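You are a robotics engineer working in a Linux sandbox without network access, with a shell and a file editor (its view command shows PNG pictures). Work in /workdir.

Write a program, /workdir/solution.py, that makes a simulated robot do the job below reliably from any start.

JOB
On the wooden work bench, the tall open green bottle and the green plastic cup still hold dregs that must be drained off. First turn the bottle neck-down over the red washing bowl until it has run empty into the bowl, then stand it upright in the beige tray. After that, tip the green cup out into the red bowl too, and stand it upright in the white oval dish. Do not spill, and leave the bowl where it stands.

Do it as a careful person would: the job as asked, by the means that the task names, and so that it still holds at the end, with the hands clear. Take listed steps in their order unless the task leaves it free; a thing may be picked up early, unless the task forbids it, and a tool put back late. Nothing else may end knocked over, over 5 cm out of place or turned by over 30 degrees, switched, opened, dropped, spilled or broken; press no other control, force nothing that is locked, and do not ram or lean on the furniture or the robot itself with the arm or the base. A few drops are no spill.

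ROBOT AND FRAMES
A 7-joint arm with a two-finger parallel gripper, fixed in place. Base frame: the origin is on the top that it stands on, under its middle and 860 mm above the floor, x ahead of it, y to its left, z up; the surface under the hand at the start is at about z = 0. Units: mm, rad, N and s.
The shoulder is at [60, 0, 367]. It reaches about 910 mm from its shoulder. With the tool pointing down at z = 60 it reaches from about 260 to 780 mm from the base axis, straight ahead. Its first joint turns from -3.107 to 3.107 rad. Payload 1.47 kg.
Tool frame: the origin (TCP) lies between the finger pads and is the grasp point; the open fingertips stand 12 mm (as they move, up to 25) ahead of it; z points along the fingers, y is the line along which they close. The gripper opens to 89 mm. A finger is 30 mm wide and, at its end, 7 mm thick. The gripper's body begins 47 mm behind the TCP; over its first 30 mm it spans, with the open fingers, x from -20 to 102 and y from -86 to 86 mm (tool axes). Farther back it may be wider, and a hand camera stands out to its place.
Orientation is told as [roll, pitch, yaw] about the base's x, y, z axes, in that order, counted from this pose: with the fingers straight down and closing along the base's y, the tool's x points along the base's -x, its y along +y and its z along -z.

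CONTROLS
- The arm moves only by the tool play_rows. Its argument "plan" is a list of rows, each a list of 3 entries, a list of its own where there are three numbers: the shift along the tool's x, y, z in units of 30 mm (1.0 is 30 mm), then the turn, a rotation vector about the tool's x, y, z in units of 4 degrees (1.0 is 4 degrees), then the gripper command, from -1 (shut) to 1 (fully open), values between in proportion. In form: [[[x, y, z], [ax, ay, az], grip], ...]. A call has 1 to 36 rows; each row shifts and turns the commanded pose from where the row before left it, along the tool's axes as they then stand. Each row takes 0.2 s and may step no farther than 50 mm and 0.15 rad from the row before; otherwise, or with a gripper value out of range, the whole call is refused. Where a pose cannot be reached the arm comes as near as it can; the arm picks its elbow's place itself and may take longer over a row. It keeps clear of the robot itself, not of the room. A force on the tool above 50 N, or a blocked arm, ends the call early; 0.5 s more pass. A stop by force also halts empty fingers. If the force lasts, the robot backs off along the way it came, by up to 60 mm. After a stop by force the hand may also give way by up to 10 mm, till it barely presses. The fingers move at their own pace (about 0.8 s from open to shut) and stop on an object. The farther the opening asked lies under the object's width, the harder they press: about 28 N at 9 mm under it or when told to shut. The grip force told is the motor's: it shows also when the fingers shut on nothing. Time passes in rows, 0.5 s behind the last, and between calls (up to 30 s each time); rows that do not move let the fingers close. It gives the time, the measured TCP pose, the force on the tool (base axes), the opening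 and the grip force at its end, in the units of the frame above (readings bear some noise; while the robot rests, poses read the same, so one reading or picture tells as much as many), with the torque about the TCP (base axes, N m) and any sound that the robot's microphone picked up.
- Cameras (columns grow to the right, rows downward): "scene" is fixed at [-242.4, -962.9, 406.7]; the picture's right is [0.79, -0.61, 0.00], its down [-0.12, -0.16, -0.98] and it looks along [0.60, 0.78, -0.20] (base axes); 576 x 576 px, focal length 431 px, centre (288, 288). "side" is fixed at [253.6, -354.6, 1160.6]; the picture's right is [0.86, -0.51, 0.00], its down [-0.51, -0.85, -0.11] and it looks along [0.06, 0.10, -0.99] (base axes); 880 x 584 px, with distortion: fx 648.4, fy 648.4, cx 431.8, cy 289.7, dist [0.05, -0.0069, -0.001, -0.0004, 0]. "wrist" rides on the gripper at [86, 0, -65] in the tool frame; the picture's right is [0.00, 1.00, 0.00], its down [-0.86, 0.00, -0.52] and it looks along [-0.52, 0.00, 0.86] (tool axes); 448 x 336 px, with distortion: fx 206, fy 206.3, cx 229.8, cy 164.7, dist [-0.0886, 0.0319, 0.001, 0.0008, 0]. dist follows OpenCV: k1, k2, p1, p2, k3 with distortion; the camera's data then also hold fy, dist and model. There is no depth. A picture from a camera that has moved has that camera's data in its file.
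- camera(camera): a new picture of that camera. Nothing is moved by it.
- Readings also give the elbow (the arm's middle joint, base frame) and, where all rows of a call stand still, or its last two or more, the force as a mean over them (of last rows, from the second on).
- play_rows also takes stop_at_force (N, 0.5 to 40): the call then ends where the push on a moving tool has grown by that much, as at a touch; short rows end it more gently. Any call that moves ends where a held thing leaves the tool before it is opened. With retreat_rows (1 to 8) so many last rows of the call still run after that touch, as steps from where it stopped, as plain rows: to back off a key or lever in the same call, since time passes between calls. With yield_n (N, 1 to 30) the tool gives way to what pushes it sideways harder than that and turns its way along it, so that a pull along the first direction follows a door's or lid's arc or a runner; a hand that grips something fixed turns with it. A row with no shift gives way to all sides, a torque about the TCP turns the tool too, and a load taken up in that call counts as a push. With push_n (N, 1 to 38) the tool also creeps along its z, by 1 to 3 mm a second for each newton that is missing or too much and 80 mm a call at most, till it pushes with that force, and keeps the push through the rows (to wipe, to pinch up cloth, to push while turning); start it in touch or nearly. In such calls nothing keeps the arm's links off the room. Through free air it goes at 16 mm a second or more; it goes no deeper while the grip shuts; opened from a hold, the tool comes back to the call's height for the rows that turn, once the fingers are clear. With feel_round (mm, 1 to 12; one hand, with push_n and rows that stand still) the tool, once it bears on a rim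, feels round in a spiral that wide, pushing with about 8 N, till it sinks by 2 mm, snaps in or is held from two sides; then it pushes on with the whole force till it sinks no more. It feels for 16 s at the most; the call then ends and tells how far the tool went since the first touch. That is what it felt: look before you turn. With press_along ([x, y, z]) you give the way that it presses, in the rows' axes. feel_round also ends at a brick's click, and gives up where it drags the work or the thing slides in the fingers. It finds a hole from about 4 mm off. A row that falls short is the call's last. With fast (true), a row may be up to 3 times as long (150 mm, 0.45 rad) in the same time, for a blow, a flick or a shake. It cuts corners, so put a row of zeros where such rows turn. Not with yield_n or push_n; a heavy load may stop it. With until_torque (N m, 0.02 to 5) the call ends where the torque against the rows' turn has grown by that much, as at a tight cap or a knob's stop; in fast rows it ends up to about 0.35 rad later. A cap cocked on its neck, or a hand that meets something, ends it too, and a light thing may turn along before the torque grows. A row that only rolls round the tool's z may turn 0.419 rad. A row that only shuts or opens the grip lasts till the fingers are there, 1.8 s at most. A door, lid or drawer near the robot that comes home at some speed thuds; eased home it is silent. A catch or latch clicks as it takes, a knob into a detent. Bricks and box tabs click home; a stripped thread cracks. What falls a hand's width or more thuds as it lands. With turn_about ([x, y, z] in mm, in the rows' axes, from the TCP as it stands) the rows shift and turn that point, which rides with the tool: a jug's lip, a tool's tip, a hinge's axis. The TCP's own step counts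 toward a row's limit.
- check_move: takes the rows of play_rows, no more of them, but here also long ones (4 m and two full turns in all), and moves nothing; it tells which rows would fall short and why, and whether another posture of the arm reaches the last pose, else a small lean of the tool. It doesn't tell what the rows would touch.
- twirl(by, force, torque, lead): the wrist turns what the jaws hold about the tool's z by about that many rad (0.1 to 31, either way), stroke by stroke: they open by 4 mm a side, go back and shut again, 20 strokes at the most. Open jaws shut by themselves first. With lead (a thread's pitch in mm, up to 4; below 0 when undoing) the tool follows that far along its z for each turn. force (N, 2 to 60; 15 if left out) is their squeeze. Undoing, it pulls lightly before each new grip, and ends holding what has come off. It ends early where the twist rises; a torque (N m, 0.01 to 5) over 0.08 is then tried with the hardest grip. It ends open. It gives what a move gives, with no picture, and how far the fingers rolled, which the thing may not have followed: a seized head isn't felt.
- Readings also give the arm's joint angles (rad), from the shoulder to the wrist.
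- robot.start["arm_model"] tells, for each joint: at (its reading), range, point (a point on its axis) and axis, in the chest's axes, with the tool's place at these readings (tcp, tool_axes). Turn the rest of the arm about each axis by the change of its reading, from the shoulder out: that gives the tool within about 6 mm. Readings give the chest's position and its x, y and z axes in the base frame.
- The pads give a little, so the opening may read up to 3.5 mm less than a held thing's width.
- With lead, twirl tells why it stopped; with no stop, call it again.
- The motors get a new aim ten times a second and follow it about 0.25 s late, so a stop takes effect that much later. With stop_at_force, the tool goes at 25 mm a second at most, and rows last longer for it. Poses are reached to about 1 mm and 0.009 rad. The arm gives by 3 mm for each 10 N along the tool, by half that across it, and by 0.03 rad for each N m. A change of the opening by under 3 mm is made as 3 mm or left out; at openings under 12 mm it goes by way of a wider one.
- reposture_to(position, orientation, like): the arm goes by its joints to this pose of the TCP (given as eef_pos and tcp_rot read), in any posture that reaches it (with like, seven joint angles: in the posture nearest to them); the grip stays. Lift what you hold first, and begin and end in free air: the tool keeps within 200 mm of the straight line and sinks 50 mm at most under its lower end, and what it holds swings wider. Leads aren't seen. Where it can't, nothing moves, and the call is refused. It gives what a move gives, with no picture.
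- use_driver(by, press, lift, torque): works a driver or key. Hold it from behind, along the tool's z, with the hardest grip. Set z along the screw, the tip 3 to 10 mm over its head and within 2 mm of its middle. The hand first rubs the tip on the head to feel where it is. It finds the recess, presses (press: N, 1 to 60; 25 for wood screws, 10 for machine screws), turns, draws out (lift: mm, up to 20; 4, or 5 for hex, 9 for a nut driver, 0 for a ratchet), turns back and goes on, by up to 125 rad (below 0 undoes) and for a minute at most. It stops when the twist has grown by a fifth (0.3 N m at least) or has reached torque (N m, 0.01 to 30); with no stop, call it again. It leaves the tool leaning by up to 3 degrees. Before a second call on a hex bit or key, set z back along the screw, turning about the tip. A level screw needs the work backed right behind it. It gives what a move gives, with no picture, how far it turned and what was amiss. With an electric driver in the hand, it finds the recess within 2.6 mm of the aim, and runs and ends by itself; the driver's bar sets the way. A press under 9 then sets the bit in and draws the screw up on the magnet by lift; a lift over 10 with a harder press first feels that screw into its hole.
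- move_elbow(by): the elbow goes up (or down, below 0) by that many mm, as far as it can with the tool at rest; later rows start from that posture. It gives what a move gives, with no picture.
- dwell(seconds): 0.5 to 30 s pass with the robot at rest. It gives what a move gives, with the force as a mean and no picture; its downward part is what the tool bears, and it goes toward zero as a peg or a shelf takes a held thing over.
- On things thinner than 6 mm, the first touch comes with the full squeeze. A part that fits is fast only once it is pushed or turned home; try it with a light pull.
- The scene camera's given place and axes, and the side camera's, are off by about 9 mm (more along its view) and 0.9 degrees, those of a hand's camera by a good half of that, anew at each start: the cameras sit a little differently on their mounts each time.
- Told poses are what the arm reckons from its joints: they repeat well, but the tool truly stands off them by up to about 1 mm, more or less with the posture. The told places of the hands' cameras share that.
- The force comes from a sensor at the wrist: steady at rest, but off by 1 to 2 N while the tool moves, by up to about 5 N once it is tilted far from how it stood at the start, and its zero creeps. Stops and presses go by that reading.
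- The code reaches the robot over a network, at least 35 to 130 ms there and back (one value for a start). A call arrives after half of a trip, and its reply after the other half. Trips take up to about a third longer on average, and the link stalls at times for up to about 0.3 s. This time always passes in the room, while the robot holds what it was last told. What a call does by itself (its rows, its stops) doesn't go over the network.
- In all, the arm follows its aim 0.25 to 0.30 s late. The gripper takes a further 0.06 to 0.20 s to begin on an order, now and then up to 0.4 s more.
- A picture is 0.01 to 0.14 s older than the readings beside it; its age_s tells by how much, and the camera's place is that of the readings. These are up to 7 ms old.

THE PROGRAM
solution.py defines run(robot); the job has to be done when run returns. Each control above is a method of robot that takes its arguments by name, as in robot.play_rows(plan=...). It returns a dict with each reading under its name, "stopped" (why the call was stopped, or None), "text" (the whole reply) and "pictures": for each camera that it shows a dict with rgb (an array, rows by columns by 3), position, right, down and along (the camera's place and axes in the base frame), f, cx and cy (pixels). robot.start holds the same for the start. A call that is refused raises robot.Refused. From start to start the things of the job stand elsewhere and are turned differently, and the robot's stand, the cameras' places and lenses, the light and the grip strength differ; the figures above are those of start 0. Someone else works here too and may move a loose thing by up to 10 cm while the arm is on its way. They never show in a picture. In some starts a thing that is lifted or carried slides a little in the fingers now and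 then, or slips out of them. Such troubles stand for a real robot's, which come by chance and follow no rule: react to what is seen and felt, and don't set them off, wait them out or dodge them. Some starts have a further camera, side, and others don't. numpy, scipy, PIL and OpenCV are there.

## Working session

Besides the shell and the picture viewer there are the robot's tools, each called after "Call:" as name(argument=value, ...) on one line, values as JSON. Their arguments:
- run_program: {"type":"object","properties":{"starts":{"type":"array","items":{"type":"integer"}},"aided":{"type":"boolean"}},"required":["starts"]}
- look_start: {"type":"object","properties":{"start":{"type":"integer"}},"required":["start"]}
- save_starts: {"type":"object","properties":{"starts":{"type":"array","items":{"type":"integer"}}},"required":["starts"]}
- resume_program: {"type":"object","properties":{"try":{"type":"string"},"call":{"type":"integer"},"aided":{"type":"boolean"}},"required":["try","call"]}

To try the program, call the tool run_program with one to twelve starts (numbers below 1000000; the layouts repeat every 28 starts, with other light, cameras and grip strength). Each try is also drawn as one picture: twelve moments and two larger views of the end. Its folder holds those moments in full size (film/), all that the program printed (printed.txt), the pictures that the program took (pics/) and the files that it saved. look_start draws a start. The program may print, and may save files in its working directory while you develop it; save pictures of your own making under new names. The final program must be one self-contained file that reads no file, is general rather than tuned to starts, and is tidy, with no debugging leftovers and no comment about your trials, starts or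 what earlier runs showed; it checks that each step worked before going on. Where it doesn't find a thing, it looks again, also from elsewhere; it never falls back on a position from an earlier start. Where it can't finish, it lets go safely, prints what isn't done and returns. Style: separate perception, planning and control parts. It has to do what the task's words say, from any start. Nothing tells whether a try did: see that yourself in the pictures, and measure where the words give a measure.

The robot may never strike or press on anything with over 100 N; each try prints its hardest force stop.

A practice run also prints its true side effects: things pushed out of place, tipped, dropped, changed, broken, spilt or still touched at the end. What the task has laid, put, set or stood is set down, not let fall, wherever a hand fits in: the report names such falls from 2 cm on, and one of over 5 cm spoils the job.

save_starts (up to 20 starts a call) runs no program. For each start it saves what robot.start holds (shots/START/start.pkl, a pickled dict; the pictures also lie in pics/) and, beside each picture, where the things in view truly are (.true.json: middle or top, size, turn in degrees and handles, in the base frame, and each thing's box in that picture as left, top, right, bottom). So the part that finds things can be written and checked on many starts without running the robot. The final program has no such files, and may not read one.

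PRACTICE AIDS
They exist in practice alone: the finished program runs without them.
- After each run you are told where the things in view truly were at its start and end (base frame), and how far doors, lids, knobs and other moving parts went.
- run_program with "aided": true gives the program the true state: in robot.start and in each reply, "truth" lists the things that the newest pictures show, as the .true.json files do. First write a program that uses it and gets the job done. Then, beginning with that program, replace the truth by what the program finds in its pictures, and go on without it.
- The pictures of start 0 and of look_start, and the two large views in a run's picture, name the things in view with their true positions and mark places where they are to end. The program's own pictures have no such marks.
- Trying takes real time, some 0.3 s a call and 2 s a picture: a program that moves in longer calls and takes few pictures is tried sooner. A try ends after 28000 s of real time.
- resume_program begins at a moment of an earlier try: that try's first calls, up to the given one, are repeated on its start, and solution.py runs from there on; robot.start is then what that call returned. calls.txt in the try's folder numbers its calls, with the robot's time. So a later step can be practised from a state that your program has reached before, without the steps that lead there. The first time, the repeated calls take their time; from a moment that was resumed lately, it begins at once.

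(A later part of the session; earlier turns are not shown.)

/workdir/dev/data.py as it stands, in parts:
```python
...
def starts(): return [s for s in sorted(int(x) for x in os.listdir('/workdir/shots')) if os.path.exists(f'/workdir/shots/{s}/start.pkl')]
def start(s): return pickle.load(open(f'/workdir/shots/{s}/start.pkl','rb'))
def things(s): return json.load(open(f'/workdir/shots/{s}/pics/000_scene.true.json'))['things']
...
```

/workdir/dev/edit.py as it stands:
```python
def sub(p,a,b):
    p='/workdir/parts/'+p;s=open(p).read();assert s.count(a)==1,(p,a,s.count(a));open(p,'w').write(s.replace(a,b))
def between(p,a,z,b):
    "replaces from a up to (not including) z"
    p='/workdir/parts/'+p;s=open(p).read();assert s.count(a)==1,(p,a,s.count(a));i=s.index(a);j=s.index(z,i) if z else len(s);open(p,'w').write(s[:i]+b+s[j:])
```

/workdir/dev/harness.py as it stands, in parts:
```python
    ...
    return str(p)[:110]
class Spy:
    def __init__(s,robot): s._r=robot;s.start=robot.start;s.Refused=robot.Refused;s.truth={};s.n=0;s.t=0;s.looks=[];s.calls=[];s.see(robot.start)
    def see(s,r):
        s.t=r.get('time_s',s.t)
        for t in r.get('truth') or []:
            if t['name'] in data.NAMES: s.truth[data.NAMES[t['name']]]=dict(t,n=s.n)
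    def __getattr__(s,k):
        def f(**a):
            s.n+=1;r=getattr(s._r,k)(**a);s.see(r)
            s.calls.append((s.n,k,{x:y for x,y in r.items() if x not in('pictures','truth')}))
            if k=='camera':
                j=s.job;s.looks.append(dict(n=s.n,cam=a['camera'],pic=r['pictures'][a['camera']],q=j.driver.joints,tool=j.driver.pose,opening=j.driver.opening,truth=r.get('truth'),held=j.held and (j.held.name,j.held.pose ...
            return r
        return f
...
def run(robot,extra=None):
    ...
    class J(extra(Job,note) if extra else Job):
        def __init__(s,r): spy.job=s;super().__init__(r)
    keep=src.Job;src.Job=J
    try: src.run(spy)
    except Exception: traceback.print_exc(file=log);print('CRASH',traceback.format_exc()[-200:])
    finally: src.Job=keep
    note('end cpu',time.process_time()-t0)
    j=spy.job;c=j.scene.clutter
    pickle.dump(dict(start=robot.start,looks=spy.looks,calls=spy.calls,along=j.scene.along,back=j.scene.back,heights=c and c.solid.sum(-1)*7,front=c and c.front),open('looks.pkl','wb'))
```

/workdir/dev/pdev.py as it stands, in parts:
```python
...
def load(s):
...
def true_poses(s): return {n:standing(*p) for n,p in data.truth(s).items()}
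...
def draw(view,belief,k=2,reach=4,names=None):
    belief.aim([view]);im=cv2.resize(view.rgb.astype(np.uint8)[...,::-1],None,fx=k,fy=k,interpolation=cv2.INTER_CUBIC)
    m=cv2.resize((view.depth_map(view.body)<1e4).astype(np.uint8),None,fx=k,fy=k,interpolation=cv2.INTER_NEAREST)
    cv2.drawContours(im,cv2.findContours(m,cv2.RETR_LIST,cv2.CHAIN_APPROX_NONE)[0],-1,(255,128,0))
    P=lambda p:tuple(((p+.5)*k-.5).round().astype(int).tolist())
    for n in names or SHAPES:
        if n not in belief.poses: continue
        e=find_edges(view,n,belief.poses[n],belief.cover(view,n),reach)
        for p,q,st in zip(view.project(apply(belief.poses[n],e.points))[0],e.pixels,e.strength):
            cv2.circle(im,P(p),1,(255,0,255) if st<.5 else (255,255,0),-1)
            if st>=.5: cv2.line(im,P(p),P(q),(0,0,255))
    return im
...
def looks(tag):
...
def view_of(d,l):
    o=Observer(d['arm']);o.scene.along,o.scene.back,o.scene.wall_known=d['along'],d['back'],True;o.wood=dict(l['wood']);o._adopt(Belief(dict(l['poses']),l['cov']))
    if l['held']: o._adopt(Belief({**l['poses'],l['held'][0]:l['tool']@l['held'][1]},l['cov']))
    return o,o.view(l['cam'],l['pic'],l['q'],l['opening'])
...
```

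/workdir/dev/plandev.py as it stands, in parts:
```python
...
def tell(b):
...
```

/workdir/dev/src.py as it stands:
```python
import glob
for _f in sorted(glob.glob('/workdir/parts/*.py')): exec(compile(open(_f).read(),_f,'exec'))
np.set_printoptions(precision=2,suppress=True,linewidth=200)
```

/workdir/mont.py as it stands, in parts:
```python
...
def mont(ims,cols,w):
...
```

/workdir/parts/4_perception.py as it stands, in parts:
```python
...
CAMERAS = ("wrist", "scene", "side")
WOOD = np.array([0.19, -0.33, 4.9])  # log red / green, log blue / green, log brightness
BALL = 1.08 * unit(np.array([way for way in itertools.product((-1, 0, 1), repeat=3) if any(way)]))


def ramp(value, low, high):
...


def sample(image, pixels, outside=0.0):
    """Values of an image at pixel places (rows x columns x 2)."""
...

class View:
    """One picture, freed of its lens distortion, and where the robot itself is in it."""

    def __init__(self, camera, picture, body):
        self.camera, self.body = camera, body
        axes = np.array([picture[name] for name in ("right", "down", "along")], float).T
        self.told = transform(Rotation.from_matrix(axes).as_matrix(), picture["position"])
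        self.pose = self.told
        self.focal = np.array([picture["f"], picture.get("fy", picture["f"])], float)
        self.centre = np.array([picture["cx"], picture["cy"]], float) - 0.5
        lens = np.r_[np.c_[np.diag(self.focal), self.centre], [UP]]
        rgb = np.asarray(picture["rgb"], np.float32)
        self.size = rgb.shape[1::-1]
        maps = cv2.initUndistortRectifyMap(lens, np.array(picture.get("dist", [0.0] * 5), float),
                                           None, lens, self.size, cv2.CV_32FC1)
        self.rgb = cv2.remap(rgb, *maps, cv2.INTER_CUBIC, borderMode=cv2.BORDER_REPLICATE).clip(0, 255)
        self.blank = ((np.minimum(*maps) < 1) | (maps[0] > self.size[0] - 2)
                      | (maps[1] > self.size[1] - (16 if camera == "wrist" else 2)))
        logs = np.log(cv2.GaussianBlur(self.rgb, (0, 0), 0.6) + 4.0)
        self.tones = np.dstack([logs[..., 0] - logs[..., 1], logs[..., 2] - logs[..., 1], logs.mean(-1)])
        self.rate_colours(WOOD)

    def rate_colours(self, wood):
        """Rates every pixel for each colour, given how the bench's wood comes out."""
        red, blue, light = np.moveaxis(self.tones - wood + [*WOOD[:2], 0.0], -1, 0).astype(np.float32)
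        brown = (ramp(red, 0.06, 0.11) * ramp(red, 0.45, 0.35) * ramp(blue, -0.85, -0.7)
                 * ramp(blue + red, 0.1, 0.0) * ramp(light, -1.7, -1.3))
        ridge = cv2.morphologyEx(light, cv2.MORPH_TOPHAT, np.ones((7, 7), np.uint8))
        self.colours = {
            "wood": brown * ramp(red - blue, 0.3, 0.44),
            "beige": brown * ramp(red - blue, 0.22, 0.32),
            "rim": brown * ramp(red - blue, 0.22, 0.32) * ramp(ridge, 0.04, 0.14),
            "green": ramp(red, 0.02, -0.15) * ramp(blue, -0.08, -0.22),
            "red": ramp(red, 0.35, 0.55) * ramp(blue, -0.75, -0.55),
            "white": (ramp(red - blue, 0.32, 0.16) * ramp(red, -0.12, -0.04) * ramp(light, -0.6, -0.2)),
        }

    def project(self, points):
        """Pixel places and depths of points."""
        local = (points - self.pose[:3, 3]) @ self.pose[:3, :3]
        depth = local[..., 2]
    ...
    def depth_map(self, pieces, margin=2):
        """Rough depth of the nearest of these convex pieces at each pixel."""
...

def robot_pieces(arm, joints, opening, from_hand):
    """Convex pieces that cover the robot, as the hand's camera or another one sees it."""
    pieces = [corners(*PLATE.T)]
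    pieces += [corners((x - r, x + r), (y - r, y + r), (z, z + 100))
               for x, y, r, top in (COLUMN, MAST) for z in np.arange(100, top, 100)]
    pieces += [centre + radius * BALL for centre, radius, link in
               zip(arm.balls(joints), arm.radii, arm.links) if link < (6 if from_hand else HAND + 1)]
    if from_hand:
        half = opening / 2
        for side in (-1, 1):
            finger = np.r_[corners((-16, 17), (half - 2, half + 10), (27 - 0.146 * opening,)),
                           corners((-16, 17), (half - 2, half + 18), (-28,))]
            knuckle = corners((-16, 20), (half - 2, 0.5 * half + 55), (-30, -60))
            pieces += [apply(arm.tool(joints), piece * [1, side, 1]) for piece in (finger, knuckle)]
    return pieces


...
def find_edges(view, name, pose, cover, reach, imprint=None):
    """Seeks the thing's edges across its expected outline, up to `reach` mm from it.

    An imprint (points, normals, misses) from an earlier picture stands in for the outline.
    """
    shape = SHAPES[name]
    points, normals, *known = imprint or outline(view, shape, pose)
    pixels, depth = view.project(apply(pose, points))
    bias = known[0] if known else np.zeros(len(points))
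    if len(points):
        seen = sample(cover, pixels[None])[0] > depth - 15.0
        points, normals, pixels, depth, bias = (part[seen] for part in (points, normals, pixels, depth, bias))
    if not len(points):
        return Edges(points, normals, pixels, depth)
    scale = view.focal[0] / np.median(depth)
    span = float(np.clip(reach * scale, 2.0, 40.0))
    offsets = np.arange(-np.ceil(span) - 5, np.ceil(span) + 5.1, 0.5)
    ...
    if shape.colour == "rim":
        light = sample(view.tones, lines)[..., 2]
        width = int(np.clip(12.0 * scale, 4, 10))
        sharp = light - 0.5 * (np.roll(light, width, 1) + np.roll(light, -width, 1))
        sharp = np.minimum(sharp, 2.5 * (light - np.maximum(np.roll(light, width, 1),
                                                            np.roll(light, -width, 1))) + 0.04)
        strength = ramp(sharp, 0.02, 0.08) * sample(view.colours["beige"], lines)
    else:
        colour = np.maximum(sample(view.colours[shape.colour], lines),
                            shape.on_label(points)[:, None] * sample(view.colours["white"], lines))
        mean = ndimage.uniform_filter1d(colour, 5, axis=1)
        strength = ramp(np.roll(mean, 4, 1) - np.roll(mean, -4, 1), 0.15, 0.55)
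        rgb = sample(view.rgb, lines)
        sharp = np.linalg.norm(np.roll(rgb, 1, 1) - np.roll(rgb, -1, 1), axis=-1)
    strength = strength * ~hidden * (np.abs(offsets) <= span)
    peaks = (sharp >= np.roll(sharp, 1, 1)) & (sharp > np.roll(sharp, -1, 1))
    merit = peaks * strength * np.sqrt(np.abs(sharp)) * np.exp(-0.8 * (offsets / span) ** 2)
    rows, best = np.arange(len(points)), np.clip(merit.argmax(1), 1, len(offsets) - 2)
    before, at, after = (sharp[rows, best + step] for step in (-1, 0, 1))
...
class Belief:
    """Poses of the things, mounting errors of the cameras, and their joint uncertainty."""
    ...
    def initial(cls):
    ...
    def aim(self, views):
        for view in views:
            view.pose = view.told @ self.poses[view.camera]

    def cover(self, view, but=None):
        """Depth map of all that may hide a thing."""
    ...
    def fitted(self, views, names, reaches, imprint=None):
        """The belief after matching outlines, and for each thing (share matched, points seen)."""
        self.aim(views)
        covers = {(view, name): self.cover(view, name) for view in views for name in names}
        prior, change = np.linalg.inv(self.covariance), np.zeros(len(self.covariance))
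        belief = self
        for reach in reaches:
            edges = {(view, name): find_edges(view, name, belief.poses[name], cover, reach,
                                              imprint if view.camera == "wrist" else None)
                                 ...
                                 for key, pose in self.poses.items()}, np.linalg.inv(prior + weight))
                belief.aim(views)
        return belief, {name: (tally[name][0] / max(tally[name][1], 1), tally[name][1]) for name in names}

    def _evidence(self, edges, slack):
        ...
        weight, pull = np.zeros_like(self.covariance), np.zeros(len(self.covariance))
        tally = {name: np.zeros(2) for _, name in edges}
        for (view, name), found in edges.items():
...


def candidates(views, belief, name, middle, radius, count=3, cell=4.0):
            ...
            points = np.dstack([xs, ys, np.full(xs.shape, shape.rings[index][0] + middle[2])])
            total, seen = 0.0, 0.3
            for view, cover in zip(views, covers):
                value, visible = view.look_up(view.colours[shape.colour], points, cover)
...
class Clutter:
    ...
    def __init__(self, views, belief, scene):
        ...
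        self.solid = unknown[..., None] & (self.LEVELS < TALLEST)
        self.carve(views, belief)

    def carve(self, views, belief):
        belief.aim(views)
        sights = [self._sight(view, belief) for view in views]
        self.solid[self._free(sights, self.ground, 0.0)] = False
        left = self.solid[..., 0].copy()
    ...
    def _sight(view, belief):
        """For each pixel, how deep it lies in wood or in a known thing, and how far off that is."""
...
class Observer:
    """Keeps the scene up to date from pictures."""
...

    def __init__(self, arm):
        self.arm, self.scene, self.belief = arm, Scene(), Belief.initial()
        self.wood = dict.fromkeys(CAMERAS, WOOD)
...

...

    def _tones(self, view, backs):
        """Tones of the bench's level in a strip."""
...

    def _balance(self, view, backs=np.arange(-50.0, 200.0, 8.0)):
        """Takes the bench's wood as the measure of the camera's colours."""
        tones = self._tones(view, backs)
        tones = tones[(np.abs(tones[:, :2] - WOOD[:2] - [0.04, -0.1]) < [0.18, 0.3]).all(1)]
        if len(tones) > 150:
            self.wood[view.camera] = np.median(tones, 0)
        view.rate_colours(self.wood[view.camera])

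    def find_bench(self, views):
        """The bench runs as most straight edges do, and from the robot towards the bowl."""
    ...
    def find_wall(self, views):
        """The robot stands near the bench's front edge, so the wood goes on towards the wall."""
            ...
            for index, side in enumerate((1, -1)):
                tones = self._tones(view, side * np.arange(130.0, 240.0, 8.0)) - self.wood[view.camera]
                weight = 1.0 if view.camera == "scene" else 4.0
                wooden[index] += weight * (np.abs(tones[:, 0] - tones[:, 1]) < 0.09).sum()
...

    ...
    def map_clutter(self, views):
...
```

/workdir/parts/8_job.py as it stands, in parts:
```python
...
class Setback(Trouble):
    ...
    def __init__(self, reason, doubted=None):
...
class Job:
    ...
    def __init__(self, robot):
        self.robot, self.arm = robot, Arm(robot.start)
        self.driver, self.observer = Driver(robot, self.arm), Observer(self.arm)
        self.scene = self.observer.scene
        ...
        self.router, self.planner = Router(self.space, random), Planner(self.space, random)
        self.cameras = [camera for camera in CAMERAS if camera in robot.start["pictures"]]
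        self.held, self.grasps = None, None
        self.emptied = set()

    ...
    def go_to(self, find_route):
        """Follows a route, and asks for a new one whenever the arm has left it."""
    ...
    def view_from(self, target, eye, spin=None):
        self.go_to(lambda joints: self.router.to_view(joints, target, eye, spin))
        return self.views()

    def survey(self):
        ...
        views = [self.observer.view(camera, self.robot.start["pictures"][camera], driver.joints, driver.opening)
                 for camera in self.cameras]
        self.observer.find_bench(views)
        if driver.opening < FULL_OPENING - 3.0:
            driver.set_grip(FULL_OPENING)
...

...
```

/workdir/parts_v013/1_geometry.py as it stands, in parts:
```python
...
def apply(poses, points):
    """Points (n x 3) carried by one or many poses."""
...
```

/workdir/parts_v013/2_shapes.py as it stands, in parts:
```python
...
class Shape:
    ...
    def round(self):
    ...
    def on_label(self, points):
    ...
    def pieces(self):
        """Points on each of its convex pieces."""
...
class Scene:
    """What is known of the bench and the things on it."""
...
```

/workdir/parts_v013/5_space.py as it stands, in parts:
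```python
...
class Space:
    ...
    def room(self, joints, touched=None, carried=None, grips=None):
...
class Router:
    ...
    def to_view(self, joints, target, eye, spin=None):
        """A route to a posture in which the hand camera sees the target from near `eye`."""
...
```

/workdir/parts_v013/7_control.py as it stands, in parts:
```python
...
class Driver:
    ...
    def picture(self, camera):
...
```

View /workdir/v/a.png

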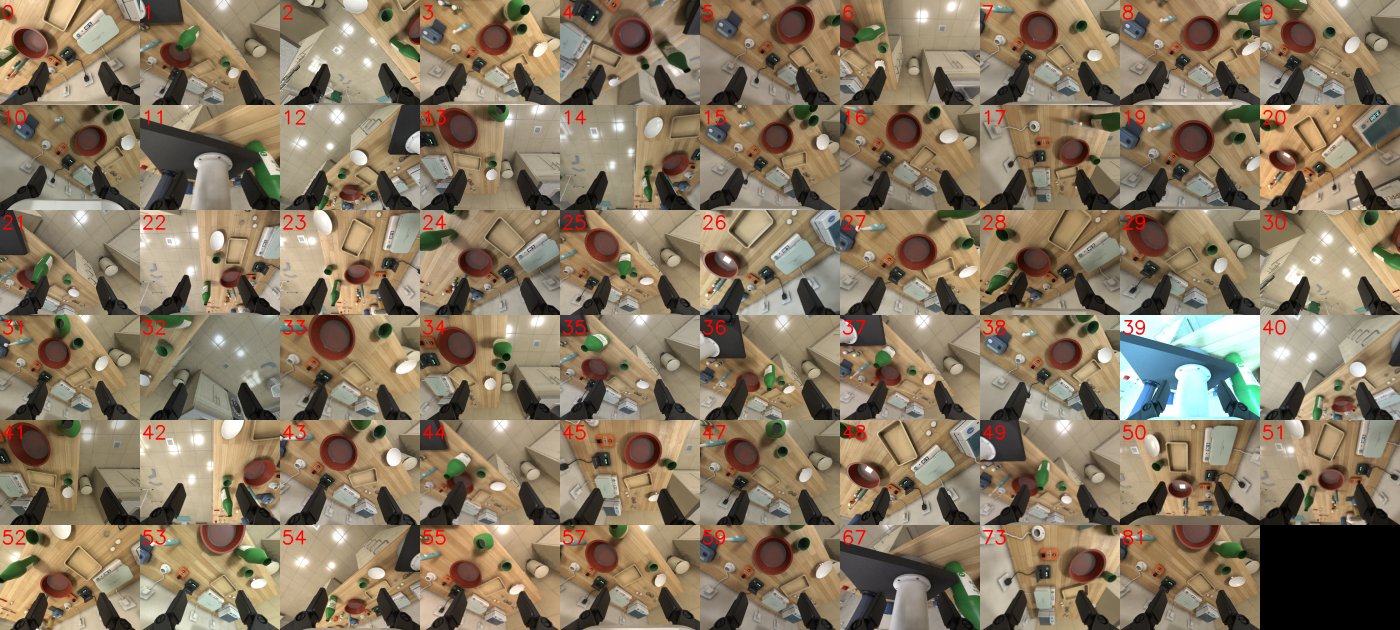

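Call:
save_starts(starts=[95,123,151,179,207,235,263,291,319,347,100,101,103,104,105,106,107,108,109,110])

```text
shots/95: start.pkl, pics/000_scene.true.json, pics/000_wrist.true.json, pics/000_side.true.json
shots/123: start.pkl, pics/000_scene.true.json, pics/000_wrist.true.json, pics/000_side.true.json
shots/151: start.pkl, pics/000_scene.true.json, pics/000_wrist.true.json, pics/000_side.true.json
shots/179: start.pkl, pics/000_scene.true.json, pics/000_wrist.true.json, pics/000_side.true.json
shots/207: start.pkl, pics/000_scene.true.json, pics/000_wrist.true.json, pics/000_side.true.json
shots/235: start.pkl, pics/000_scene.true.json, pics/000_wrist.true.json, pics/000_side.true.json
shots/263: start.pkl, pics/000_scene.true.json, pics/000_wrist.true.json, pics/000_side.true.json
shots/291: start.pkl, pics/000_scene.true.json, pics/000_wrist.true.json, pics/000_side.true.json
shots/319: start.pkl, pics/000_scene.true.json, pics/000_wrist.true.json, pics/000_side.true.json
shots/347: start.pkl, pics/000_scene.true.json, pics/000_wrist.true.json, pics/000_side.true.json
shots/100: start.pkl, pics/000_scene.true.json, pics/000_wrist.true.json, pics/000_side.true.json
shots/101: start.pkl, pics/000_scene.true.json, pics/000_wrist.true.json, pics/000_side.true.json
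shots/103: start.pkl, pics/000_scene.true.json, pics/000_wrist.true.json, pics/000_side.true.json
shots/104: start.pkl, pics/000_scene.true.json, pics/000_wrist.true.json, pics/000_side.true.json
shots/105: start.pkl, pics/000_scene.true.json, pics/000_wrist.true.json, pics/000_side.true.json
shots/106: start.pkl, pics/000_scene.true.json, pics/000_wrist.true.json, pics/000_side.true.json
shots/107: start.pkl, pics/000_scene.true.json, pics/000_wrist.true.json, pics/000_side.true.json
shots/108: start.pkl, pics/000_scene.true.json, pics/000_wrist.true.json, pics/000_side.true.json
shots/109: start.pkl, pics/000_scene.true.json, pics/000_wrist.true.json, pics/000_side.true.json
shots/110: start.pkl, pics/000_scene.true.json, pics/000_wrist.true.json, pics/000_side.true.json
```

Call:
save_starts(starts=[111,112,113,114,115,116,117,118,119,120,121,122,124,125,126,127,128,129,131,132])

```text
shots/111: start.pkl, pics/000_scene.true.json, pics/000_wrist.true.json, pics/000_side.true.json
shots/112: start.pkl, pics/000_scene.true.json, pics/000_wrist.true.json, pics/000_side.true.json
shots/113: start.pkl, pics/000_scene.true.json, pics/000_wrist.true.json, pics/000_side.true.json
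shots/114: start.pkl, pics/000_scene.true.json, pics/000_wrist.true.json, pics/000_side.true.json
shots/115: start.pkl, pics/000_scene.true.json, pics/000_wrist.true.json, pics/000_side.true.json
shots/116: start.pkl, pics/000_scene.true.json, pics/000_wrist.true.json, pics/000_side.true.json
shots/117: start.pkl, pics/000_scene.true.json, pics/000_wrist.true.json, pics/000_side.true.json
shots/118: start.pkl, pics/000_scene.true.json, pics/000_wrist.true.json, pics/000_side.true.json
shots/119: start.pkl, pics/000_scene.true.json, pics/000_wrist.true.json, pics/000_side.true.json
shots/120: start.pkl, pics/000_scene.true.json, pics/000_wrist.true.json, pics/000_side.true.json
shots/121: start.pkl, pics/000_scene.true.json, pics/000_wrist.true.json, pics/000_side.true.json
shots/122: start.pkl, pics/000_scene.true.json, pics/000_wrist.true.json, pics/000_side.true.json
shots/124: start.pkl, pics/000_scene.true.json, pics/000_wrist.true.json, pics/000_side.true.json
shots/125: start.pkl, pics/000_scene.true.json, pics/000_wrist.true.json, pics/000_side.true.json
shots/126: start.pkl, pics/000_scene.true.json, pics/000_wrist.true.json, pics/000_side.true.json
shots/127: start.pkl, pics/000_scene.true.json, pics/000_wrist.true.json, pics/000_side.true.json
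shots/128: start.pkl, pics/000_scene.true.json, pics/000_wrist.true.json, pics/000_side.true.json
shots/129: start.pkl, pics/000_scene.true.json, pics/000_wrist.true.json, pics/000_side.true.json
shots/131: start.pkl, pics/000_scene.true.json, pics/000_wrist.true.json, pics/000_side.true.json
shots/132: start.pkl, pics/000_scene.true.json, pics/000_wrist.true.json, pics/000_side.true.json
```

```bash
cd /workdir; export OMP_NUM_THREADS=1 OPENBLAS_NUM_THREADS=1; python3 - <<'E'
import sys;sys.path.insert(0,'dev')
from pdev import *
R={c:[] for c in CAMERAS};noside=[];L=[]
for s in data.starts():
    st=data.start(s)
    if 'side' not in st['pictures']: noside.append(s)
    for c,p in st['pictures'].items():
        im=np.asarray(p['rgb'],float);m=np.log(im.reshape(-1,3).mean(0))
        R[c].append((s,m.mean(),m[0]-m[1],m[2]-m[1],(im.max(-1)>250).mean()))
    if s%28==11:
        im=np.asarray(st['pictures']['wrist']['rgb'],np.uint8)[...,::-1].copy();cv2.putText(im,str(s),(5,60),0,2,(0,0,255),4);L.append(im)
print('no side',noside)
for c in R:
    a=np.array(R[c])
    for k,n in enumerate(['light','red','blue','sat']):
        o=np.argsort(a[:,k+1]);print(c,n,' '.join(f'{int(a[i,0])}:{a[i,k+1]:.2f}' for i in list(o[:3])+[o[len(o)//2]]+list(o[-3:])))
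cv2.imwrite('v/a.png',mont(L,7,180))
E
```

```text
no side []
wrist light 110:4.49 41:4.56 67:4.56 27:4.75 128:4.98 40:4.99 39:5.22
wrist red 39:-0.26 108:-0.00 32:0.02 109:0.12 122:0.20 55:0.20 95:0.21
wrist blue 122:-0.35 95:-0.33 52:-0.30 117:-0.21 67:-0.14 40:-0.13 39:0.03
wrist sat 1:0.00 5:0.00 15:0.00 50:0.00 95:0.05 124:0.05 39:0.54
scene light 21:4.51 25:4.64 122:4.68 47:4.86 52:5.01 116:5.03 108:5.03
scene red 24:0.01 55:0.02 41:0.02 67:0.09 59:0.16 7:0.17 54:0.17
scene blue 95:-0.27 54:-0.26 39:-0.25 27:-0.17 13:-0.10 4:-0.10 12:-0.10
scene sat 21:0.00 67:0.00 25:0.00 105:0.01 52:0.06 108:0.07 116:0.09
side light 35:4.70 31:4.70 34:4.72 24:4.84 3:5.03 22:5.04 132:5.49
side red 38:0.00 132:0.00 121:0.04 179:0.12 36:0.18 95:0.18 105:0.18
side blue 105:-0.29 95:-0.28 20:-0.28 235:-0.20 119:-0.12 38:-0.10 132:-0.02
side sat 8:0.00 34:0.00 73:0.00 120:0.02 43:0.10 33:0.12 132:0.90
```

View /workdir/v/a.png

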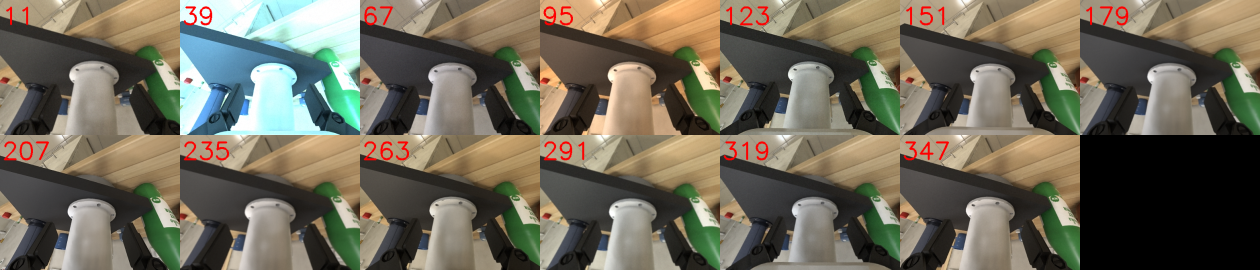

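```bash
cd /workdir; export OMP_NUM_THREADS=1 OPENBLAS_NUM_THREADS=1; python3 - <<'E'
import sys;sys.path.insert(0,'dev')
from pdev import *
st=data.start(132);ims=[np.asarray(st['pictures']['side']['rgb'],np.uint8)[...,::-1]]
d=looks('015_start39');l=d['by'][7];ims.append(np.asarray(l['pic']['rgb'],np.uint8)[...,::-1])
cv2.imwrite('v/a.png',mont(ims,2,620))
def tones(v,s):
    P=true_poses(s);b=Belief.initial();b=Belief({**b.poses,**P},b.covariance);b.aim([v]);o=''
    for n in ('bowl','bottle','cup'):
        own=v.depth_map([apply(P[n],p) for p in SHAPES[n].pieces()],0);m=cv2.erode((own<1e5).astype(np.uint8),np.ones((5,5)))>0
        m&=b.cover(v,n)>own
        t=v.tones[m]
        if len(t)>50:
            t=t[np.argsort(t[:,0]*(1 if n!='bowl' else -1))[:len(t)//2]];o+=f' {n}{np.median(t,0)}'
    return o
for tag,s in (('015_start39',39),('012_start11',11),('013_start26',26),('013_start20',20),('015_start28',28)):
    d=looks(tag)
    for l in d['looks'][:2]:
        v=View('wrist',l['pic'],robot_pieces(d['arm'],l['q'],l['opening'],True))
        f=(v.depth_map(v.body[-4:],0)<200)&~v.blank;f=cv2.erode(f.astype(np.uint8),np.ones((15,15)))>0
        print(s,'fingers',np.median(v.tones[f],0),f.sum(),tones(v,s),'wood',d['looks'][-1]['wood']['wrist'])
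for s in (132,20,48):
    st=data.start(s);arm=Arm(st);v=View('side',st['pictures']['side'],robot_pieces(arm,np.array(st['joint angles']),89,False));print(s,tones(v,s))
E
```

```text
39 fingers [-0.46  0.15  4.59] 16705  bowl[ 0.33 -0.06  4.66] bottle[-1.06 -0.43  4.94] cup[-0.94 -0.23  4.45] wood [ 0.19 -0.33  4.9 ]
39 fingers [-0.45  0.15  4.58] 15756  bowl[ 0.44 -0.14  4.05] bottle[-0.89 -0.44  4.73] cup[-1.04 -0.33  4.14] wood [ 0.19 -0.33  4.9 ]
11 fingers [ 0.08 -0.13  3.78] 15570  bowl[ 0.88 -0.37  3.91] bottle[-0.6  -0.73  4.24] cup[-0.42 -0.5   3.51] wood [ 0.19 -0.34  4.86]
11 fingers [ 0.08 -0.13  3.76] 15104  bowl[ 1.06 -0.55  3.28] bottle[-0.39 -0.77  4.04] cup[-0.45 -0.61  3.52] wood [ 0.19 -0.34  4.86]
26 fingers [-0.02 -0.02  4.04] 16421  bowl[ 0.49 -0.19  4.37] cup[-0.49 -0.46  3.53] wood [ 0.12 -0.27  4.9 ]
26 fingers [ 0.02 -0.11  3.84] 15654  bowl[ 0.82 -0.29  3.98] bottle[-0.55 -0.63  3.91] cup[-0.5  -0.43  3.85] wood [ 0.12 -0.27  4.9 ]
20 fingers [ 0.13 -0.16  4.04] 16396  bowl[ 0.66 -0.32  4.44] cup[-0.37 -0.72  3.49] wood [ 0.25 -0.41  4.95]
20 fingers [ 0.17 -0.26  3.77] 16116  bowl[ 0.97 -0.47  3.95] bottle[-0.4  -0.78  3.99] cup[-0.21 -0.49  3.5 ] wood [ 0.25 -0.41  4.95]
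28 fingers [ 0.08 -0.14  3.66] 15819  bowl[ 0.88 -0.4   3.85] cup[-0.47 -0.72  3.32] wood [ 0.21 -0.39  4.4 ]
28 fingers [ 0.11 -0.22  3.47] 16612  bowl[ 0.93 -0.44  3.74] bottle[-0.55 -0.79  3.96] cup[-0.44 -0.65  3.39] wood [ 0.21 -0.39  4.4 ]
132  bowl[ 0.38 -0.3   5.19] bottle[-0.31 -0.49  5.24] cup[-0.29 -0.05  4.86]
20  bowl[ 0.94 -0.45  3.97] bottle[-0.36 -0.74  4.28] cup[-0.33 -0.6   3.59]
48  bowl[ 0.88 -0.37  3.86] bottle[-0.54 -0.72  3.92] cup[-0.37 -0.41  3.33]
```

View /workdir/v/a.png

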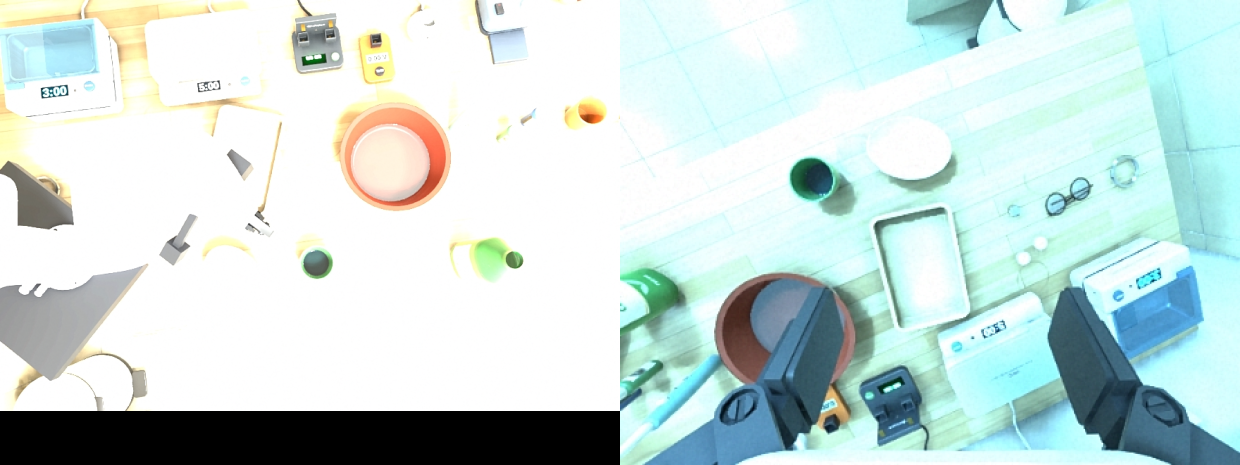

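```bash
cd /workdir; export OMP_NUM_THREADS=1 OPENBLAS_NUM_THREADS=1; python3 - <<'E'
import sys;sys.path.insert(0,'dev')
from pdev import *
R={c:[] for c in CAMERAS}
for s in data.starts():
    st=data.start(s)
    for c,p in st['pictures'].items():
        v=View(c,p,[]);t=v.tones[~v.blank];dk=np.median(t[t[:,2]<np.percentile(t[:,2],10)],0)
        R[c].append((s,*dk,(v.rgb.max(-1)>250).mean()))
for c in R:
    a=np.array(R[c])
    for k,n in enumerate(['red','blue','light','sat']):
        o=np.argsort(a[:,k+1]);print(c,n,' '.join(f'{int(a[i,0])}:{a[i,k+1]:.2f}' for i in list(o[:3])+[o[len(o)//2]]+list(o[-3:])))
for tag in ('015_start39','012_start11','013_start26'):
    d=looks(tag);o=''
    for l in [l for l in d['looks'] if l['cam']=='wrist'][:8]:
        v=View('wrist',l['pic'],[]);t=v.tones[~v.blank];o+=f"{np.median(t[t[:,2]<np.percentile(t[:,2],10)],0)} {(v.rgb.max(-1)>250).mean():.2f} "
    print(tag,o)
m=[]
for f in sorted(glob.glob('runs/01[1-5]*/looks.pkl')):
    d=pickle.load(open(f,'rb'));m.append((round(max((np.asarray(l['pic']['rgb']).max(-1)>250).mean() for l in d['looks']),2),f[5:17]))
print(sorted(m)[-6:])
E
```

```text
wrist red 39:-0.48 108:-0.06 32:-0.02 30:0.08 55:0.16 20:0.17 95:0.23
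wrist blue 95:-0.29 122:-0.28 52:-0.25 4:-0.14 108:-0.06 26:-0.05 39:0.17
wrist light 110:3.19 114:3.26 4:3.27 48:3.58 53:3.88 128:3.94 39:4.27
wrist sat 1:0.00 5:0.00 15:0.00 104:0.00 124:0.04 95:0.05 39:0.51
scene red 24:-0.03 13:-0.02 119:-0.00 52:0.08 37:0.22 7:0.27 123:0.28
scene blue 123:-0.52 36:-0.45 7:-0.44 27:-0.18 119:-0.01 13:-0.00 38:0.00
scene light 21:3.37 123:3.57 37:3.59 47:3.97 19:4.20 17:4.21 116:4.30
scene sat 21:0.00 67:0.00 25:0.00 105:0.01 52:0.06 108:0.07 116:0.09
side red 38:-0.01 120:-0.00 24:-0.00 127:0.12 57:0.22 41:0.24 115:0.25
side blue 115:-0.43 31:-0.43 34:-0.40 6:-0.23 24:-0.04 38:-0.03 120:-0.01
side light 31:3.63 34:3.68 121:3.77 25:3.97 43:4.23 33:4.28 132:5.16
side sat 8:0.00 73:0.00 107:0.00 113:0.02 43:0.10 33:0.12 132:0.90
015_start39 [-0.47  0.15  4.29] 0.60 [-0.46  0.13  4.39] 0.65 [-0.47  0.16  4.47] 0.69 [-0.46  0.12  4.23] 0.64 [-0.45  0.13  4.25] 0.53 [-0.45  0.11  4.19] 0.64 [-0.44  0.11  4.32] 0.69 
012_start11 [ 0.08 -0.14  3.54] 0.01 [ 0.09 -0.15  3.66] 0.01 [ 0.08 -0.14  3.63] 0.00 [ 0.1  -0.18  3.44] 0.01 [ 0.08 -0.16  3.41] 0.00 [ 0.08 -0.18  3.34] 0.00 [ 0.06 -0.17  3.28] 0.00 [ 0.04 -0.19  3.6 ] 0.00 
013_start26 [-0.02 -0.01  3.81] 0.01 [ 0.01 -0.1   3.65] 0.01 [-0.   -0.05  3.73] 0.01 [ 0.03 -0.09  3.61] 0.02 [-0.01 -0.12  3.97] 0.01 [-0.05 -0.22  3.84] 0.01 [-0.05 -0.23  3.65] 0.01 [-0.65 -0.62  3.44] 0.02 
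[(np.float64(0.1), '011_start5/l'), (np.float64(0.1), '012_start16/'), (np.float64(0.12), '015_start33/'), (np.float64(0.13), '013_start20/'), (np.float64(0.19), '011_start0/l'), (np.float64(0.71), '015_start39/')]
```

```bash
cd /workdir; export OMP_NUM_THREADS=1 OPENBLAS_NUM_THREADS=1; python3 - <<'E'
import sys,re;sys.path.insert(0,'dev')
from edit import *
P='4_perception.py'
sub(P,"""log blue / green, log brightness
""","""log blue / green, log brightness
DARK = np.array([0.08, -0.14, 3.7])  # the same for the dark grey things in a picture
""")
sub(P,'''class View:
    """One picture''','''def tones_of(rgb):
    logs = np.log(cv2.GaussianBlur(np.asarray(rgb, np.float32), (0, 0), 0.6) + 4.0)
    return np.dstack([logs[..., 0] - logs[..., 1], logs[..., 2] - logs[..., 1], logs.mean(-1)])


@dataclass
class Palette:
    """How a camera renders colours."""
    wood: np.ndarray  # tones of the bench's wood
    poor: bool        # so dazzled or tinted that only strong colours can be told

    @classmethod
    def of(cls, picture):
        tones = tones_of(picture["rgb"])
        cast = np.median(tones[tones[..., 2] <= np.percentile(tones[..., 2], 10)], 0) - DARK
        clipped = (np.max(picture["rgb"], -1) > 250).mean()
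        poor = bool(clipped > 0.22 or (np.abs(cast[:2]) > [0.3, 0.5]).any())
        return cls(WOOD + poor * cast, poor)


class View:
    """One picture''')
sub(P,"""        logs = np.log(cv2.GaussianBlur(self.rgb, (0, 0), 0.6) + 4.0)
        self.tones = np.dstack([logs[..., 0] - logs[..., 1], logs[..., 2] - logs[..., 1], logs.mean(-1)])
        self.rate_colours(WOOD)

    def rate_colours(self, wood):
        \"\"\"Rates every pixel for each colour, given how the bench's wood comes out.\"\"\"
        red, blue, light = np.moveaxis(self.tones - wood + [*WOOD[:2], 0.0], -1, 0).astype(np.float32)
""","""        self.tones, self.colours = tones_of(self.rgb), {}

    def rate_colours(self, palette):
        \"\"\"Rates every pixel for each colour that the camera can tell.\"\"\"
        tones = (self.tones - palette.wood + [*WOOD[:2], 0.0]).astype(np.float32)
        red, blue, light = np.moveaxis(tones, -1, 0)
""")
sub(P,"""ramp(light, -0.6, -0.2)),
        }
""","""ramp(light, -0.6, -0.2)),
        }
        if palette.poor:
            unclipped = ramp(self.tones[..., 2], 5.35, 5.2)
            self.colours = {colour: unclipped * self.colours[colour] for colour in ("green", "red")}
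""")
sub(P,"""        colour = np.maximum(sample(view.colours[shape.colour], lines),
                            shape.on_label(points)[:, None] * sample(view.colours["white"], lines))
""","""        colour = sample(view.colours[shape.colour], lines)
        if "white" in view.colours:
            colour = np.maximum(colour, shape.on_label(points)[:, None] * sample(view.colours["white"], lines))
""")
sub(P,"""        covers = {(view, name): self.cover(view, name) for view in views for name in names}
""","""        covers = {(view, name): self.cover(view, name)
                  for name in names for view in showing(views, SHAPES[name].colour)}
""")
sub(P,"tally = {name: np.zeros(2) for _, name in edges}","tally = {name: np.zeros(2) for name in SHAPES}")
sub(P,"""    shape = SHAPES[name]
    belief.aim(views)
    axis =""","""    shape = SHAPES[name]
    views = showing(views, shape.colour)
    belief.aim(views)
    axis =""")
sub(P,"total, seen = 0.0, 0.3\n","total, seen = np.zeros(xs.shape), 0.3\n")
sub(P,'''def robot_pieces(''','''def showing(views, colour):
    return [view for view in views if colour in view.colours]


def robot_pieces(''')
sub(P,"""        belief.aim(views)
        wooden, seen = 0.0, 1.0
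""","""        views = showing(views, "wood")
        belief.aim(views)
        wooden, seen = 0.0, 1.0
""")
sub(P,"""        self.carve(views, belief)

    def carve(self, views, belief):
        belief.aim(views)
        sights = [self._sight(view, belief) for view in views]
""","""        self._carve([self._sight(view, belief) for view in views])

    def _carve(self, sights):
""")
between(P,"    def __init__(self, arm):\n        self.arm, self.scene, self.belief","    def _tones(",'''    def __init__(self, arm, pictures):
        self.arm, self.scene, self.belief = arm, Scene(), Belief.initial()
        self.palettes = {camera: Palette.of(pictures[camera]) for camera in CAMERAS if camera in pictures}
        self.imprint = self.imprint_mount = None

    def view(self, camera, picture, joints, opening):
        view = View(camera, picture, robot_pieces(self.arm, joints, opening, camera == "wrist"))
        if self.scene.wall_known:
            self._balance(view)
        else:
            view.rate_colours(self.palettes[camera])
        return view

''')
sub(P,"""        tones = self._tones(view, backs)
""","""        palette, tones = self.palettes[view.camera], self._tones(view, backs)
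""")
sub(P,"""        if len(tones) > 150:
            self.wood[view.camera] = np.median(tones, 0)
        view.rate_colours(self.wood[view.camera])
""","""        if len(tones) > 150 and not palette.poor:
            palette.wood = np.median(tones, 0)
        view.rate_colours(palette)
""")
sub(P,"""        for view in views:
            self._balance(view, np.arange(-50.0, 51.0, 5.0))
""","""        for view in showing(views, "wood"):
            self._balance(view, np.arange(-50.0, 51.0, 5.0))
""")
sub(P,"""                tones = self._tones(view, side * np.arange(130.0, 240.0, 8.0)) - self.wood[view.camera]
""","""                tones = (self._tones(view, side * np.arange(130.0, 240.0, 8.0))
                         - self.palettes[view.camera].wood)
""")
J='8_job.py'
sub(J,"Observer(self.arm)","Observer(self.arm, robot.start[\"pictures\"])")
sub(J,"""        self.cameras = [camera for camera in CAMERAS if camera in robot.start["pictures"]]
""","""        self.cameras = [camera for camera, palette in self.observer.palettes.items()
                        if camera == "wrist" or not palette.poor]
""")
sub(J,"""        self.go_to(lambda joints: self.router.to_view(joints, target, eye, spin))
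        return self.views()
""","""        \"\"\"Looks from there, and with the fixed cameras too if the hand's is poor.\"\"\"
        self.go_to(lambda joints: self.router.to_view(joints, target, eye, spin))
        return self.views(self.cameras if self.observer.palettes["wrist"].poor else ["wrist"])
""")
sub(J,"""                 for camera in self.cameras]
        self.observer.find_bench(views)
""","""                 for camera in self.observer.palettes]
        self.observer.find_bench(views)
        views = [view for view in views if view.camera in self.cameras]
""")
s=open('dev/harness.py').read()
s=s.replace("wood=dict(j.observer.wood)","wood={c:p.wood for c,p in j.observer.palettes.items()}")
s=s.replace("def __init__(s,robot): s._r=robot;s.start=robot.start;","def __init__(s,robot): s._r=robot;s.start=dict(robot.start,pictures={c:spoil(c,p) for c,p in robot.start['pictures'].items() if c not in DROP});")
s=s.replace("r=getattr(s._r,k)(**a);s.see(r)\n","r=getattr(s._r,k)(**a);s.see(r)\n            if k=='camera': r=dict(r,pictures={c:spoil(c,p) for c,p in r['pictures'].items()})\n")
s=s.replace("class Spy:","GAIN={};DROP=set()\ndef spoil(c,p):\n    return dict(p,rgb=np.clip(np.asarray(p['rgb'],float)*GAIN[c],0,255).astype(np.uint8)) if c in GAIN else p\nclass Spy:")
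s=s.replace("dict(start=robot.start,","dict(start=spy.start,")
open('dev/harness.py','w').write(s)
s=open('dev/pdev.py').read()
s=s.replace("o=Observer(d['arm']);","o=Observer(d['arm'],d['start']['pictures']);").replace("o.wood=dict(l['wood']);","[setattr(p,'wood',l['wood'][c]) for c,p in o.palettes.items() if not p.poor];")
s=s.replace("        if n not in belief.poses: continue","        if n not in belief.poses or SHAPES[n].colour not in view.colours: continue")
open('dev/pdev.py','w').write(s)
E
cat > dev/surv.py <<'E'
"""Offline survey on recorded runs, with cameras spoiled or dropped. usage: surv.py mode tags"""
from pdev import *
MODES={'normal':({},()),'wristcyan':({'wrist':[1.35,2.2,3.0]},()),'wristwhite':({'wrist':[3.2,3.2,3.2]},()),'noside':({},('side',)),'scenewhite':({'scene':[3.2]*3},()),'cyannoside':({'wrist':[1.35,2.2,3.0]},('side',)),'scenewhitenoside':({'scene':[3.2]*3},('side',))}
def survey(tag,mode):
    gain,drop=MODES[mode];d=looks(tag);s=int(tag.split('start')[1]);st=d['start']
    sp=lambda c,p:dict(p,rgb=np.clip(np.asarray(p['rgb'],float)*gain[c],0,255).astype(np.uint8)) if c in gain and s!=39 else p
    pics={c:sp(c,p) for c,p in st['pictures'].items() if c not in drop};o=Observer(d['arm'],pics)
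    views=[o.view(c,pics[c],np.array(st['joint angles']),st['opening']) for c in o.palettes];o.find_bench(views)
    cams=[c for c,p in o.palettes.items() if c=='wrist' or not p.poor];views=[v for v in views if v.camera in cams]
    for l in d['looks'][:4]+(d['looks'][5:7] if o.palettes['wrist'].poor else []):
        if l['cam'] in cams: views.append(o.view(l['cam'],sp(l['cam'],l['pic']),l['q'],l['opening']))
        if not o.scene.wall_known: o.find_wall(views)
    miss=o.survey(views);o.map_clutter(views);return d,s,o,miss,views
if __name__=='__main__':
  for tag in sorted(x.split('/')[-1] for t in sys.argv[2:] for x in glob.glob(f'/workdir/runs/{t}*')):
    d,s,o,miss,views=survey(tag,sys.argv[1]);T=true_poses(s);u,v=data.room(s)
    e=' '.join(f"{n[:3]}{np.linalg.norm((P-T[n])[:2,3]):.0f}" for n,P in o.scene.things.items())
    print(s,'' if o.scene.along[:2]@u>.99 and o.scene.back[:2]@v>.99 else 'ROOM!',miss or '',e,f'f{o.scene.clutter.front:.0f} v{o.scene.clutter.solid.sum()//1000}',end=' | ',flush=True)
  print()
E
cd dev; (python3 surv.py normal 012 013 015_start39 > /tmp/a.txt 2>&1 &) ; python3 surv.py wristcyan 012 013; cat /tmp/a.txt
```

```text
10   bow2 bot2 cup2 dis3 tra3 f-175 v158 | 11   bow1 bot2 cup1 dis2 tra1 f-182 v285 | 12   bow1 bot1 cup2 dis4 tra3 f-189 v255 | 13   bow2 bot2 cup2 dis1 tra1 f-140 v139 | 14   bow3 bot2 cup3 dis1 tra2 f-182 v187 | 15   bow2 bot2 cup3 dis3 tra1 f-140 v278 | 16   bow1 bot1 cup1 dis2 tra3 f-133 v219 | 9   bow0 bot1 cup1 dis2 tra1 f-175 v276 | 19   bow0 bot1 cup0 dis3 tra2 f-189 v182 | 20   bow0 bot1 cup2 dis2 tra1 f-182 v169 | 21   bow1 bot1 cup2 dis2 tra1 f-147 v204 | 22   bow2 bot1 cup2 dis3 tra3 f-133 v119 | 23   bow1 bot3 cup0 dis1 tra1 f-161 v214 | 24   bow2 bot2 cup1 dis1 tra1 f-140 v259 | 26   bow3 bot4 cup5 dis5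 tra4 f-154 v152 | 27   bow1 bot1 cup2 dis2 tra1 f-189 v108 | 
10   bow2 bot2 cup2 dis3 tra3 f-133 v109 | 11   bow2 bot2 cup1 dis2 tra2 f-133 v88 | 12   bow1 bot1 cup2 dis1 tra1 f-140 v101 | 13   bow2 bot2 cup1 dis1 tra1 f-133 v104 | 14   bow2 bot2 cup2 dis2 tra1 f-182 v121 | 15   bow1 bot1 cup2 dis2 tra1 f-133 v116 | 16   bow1 bot1 cup1 dis2 tra2 f-133 v113 | 9   bow0 bot1 cup1 dis2 tra1 f-133 v123 | 19   bow0 bot1 cup0 dis1 tra1 f-140 v124 | 20   bow1 bot0 cup1 dis1 tra1 f-133 v101 | 21   bow1 bot1 cup2 dis1 tra1 f-147 v134 | 22   bow2 bot2 cup2 dis1 tra1 f-133 v90 | 23   bow1 bot2 cup1 dis1 tra1 f-133 v101 | 24   bow2 bot3 cup2 dis2 tra1 f-133 v90 | 26   bow1 bot2 cup2 dis2 tra2 f-140 v81 | 27   bow1 bot1 cup1 dis0 tra0 f-133 v92 | 39   bow0 bot2 cup2 dis1 tra1 f-133 v220 | 
```

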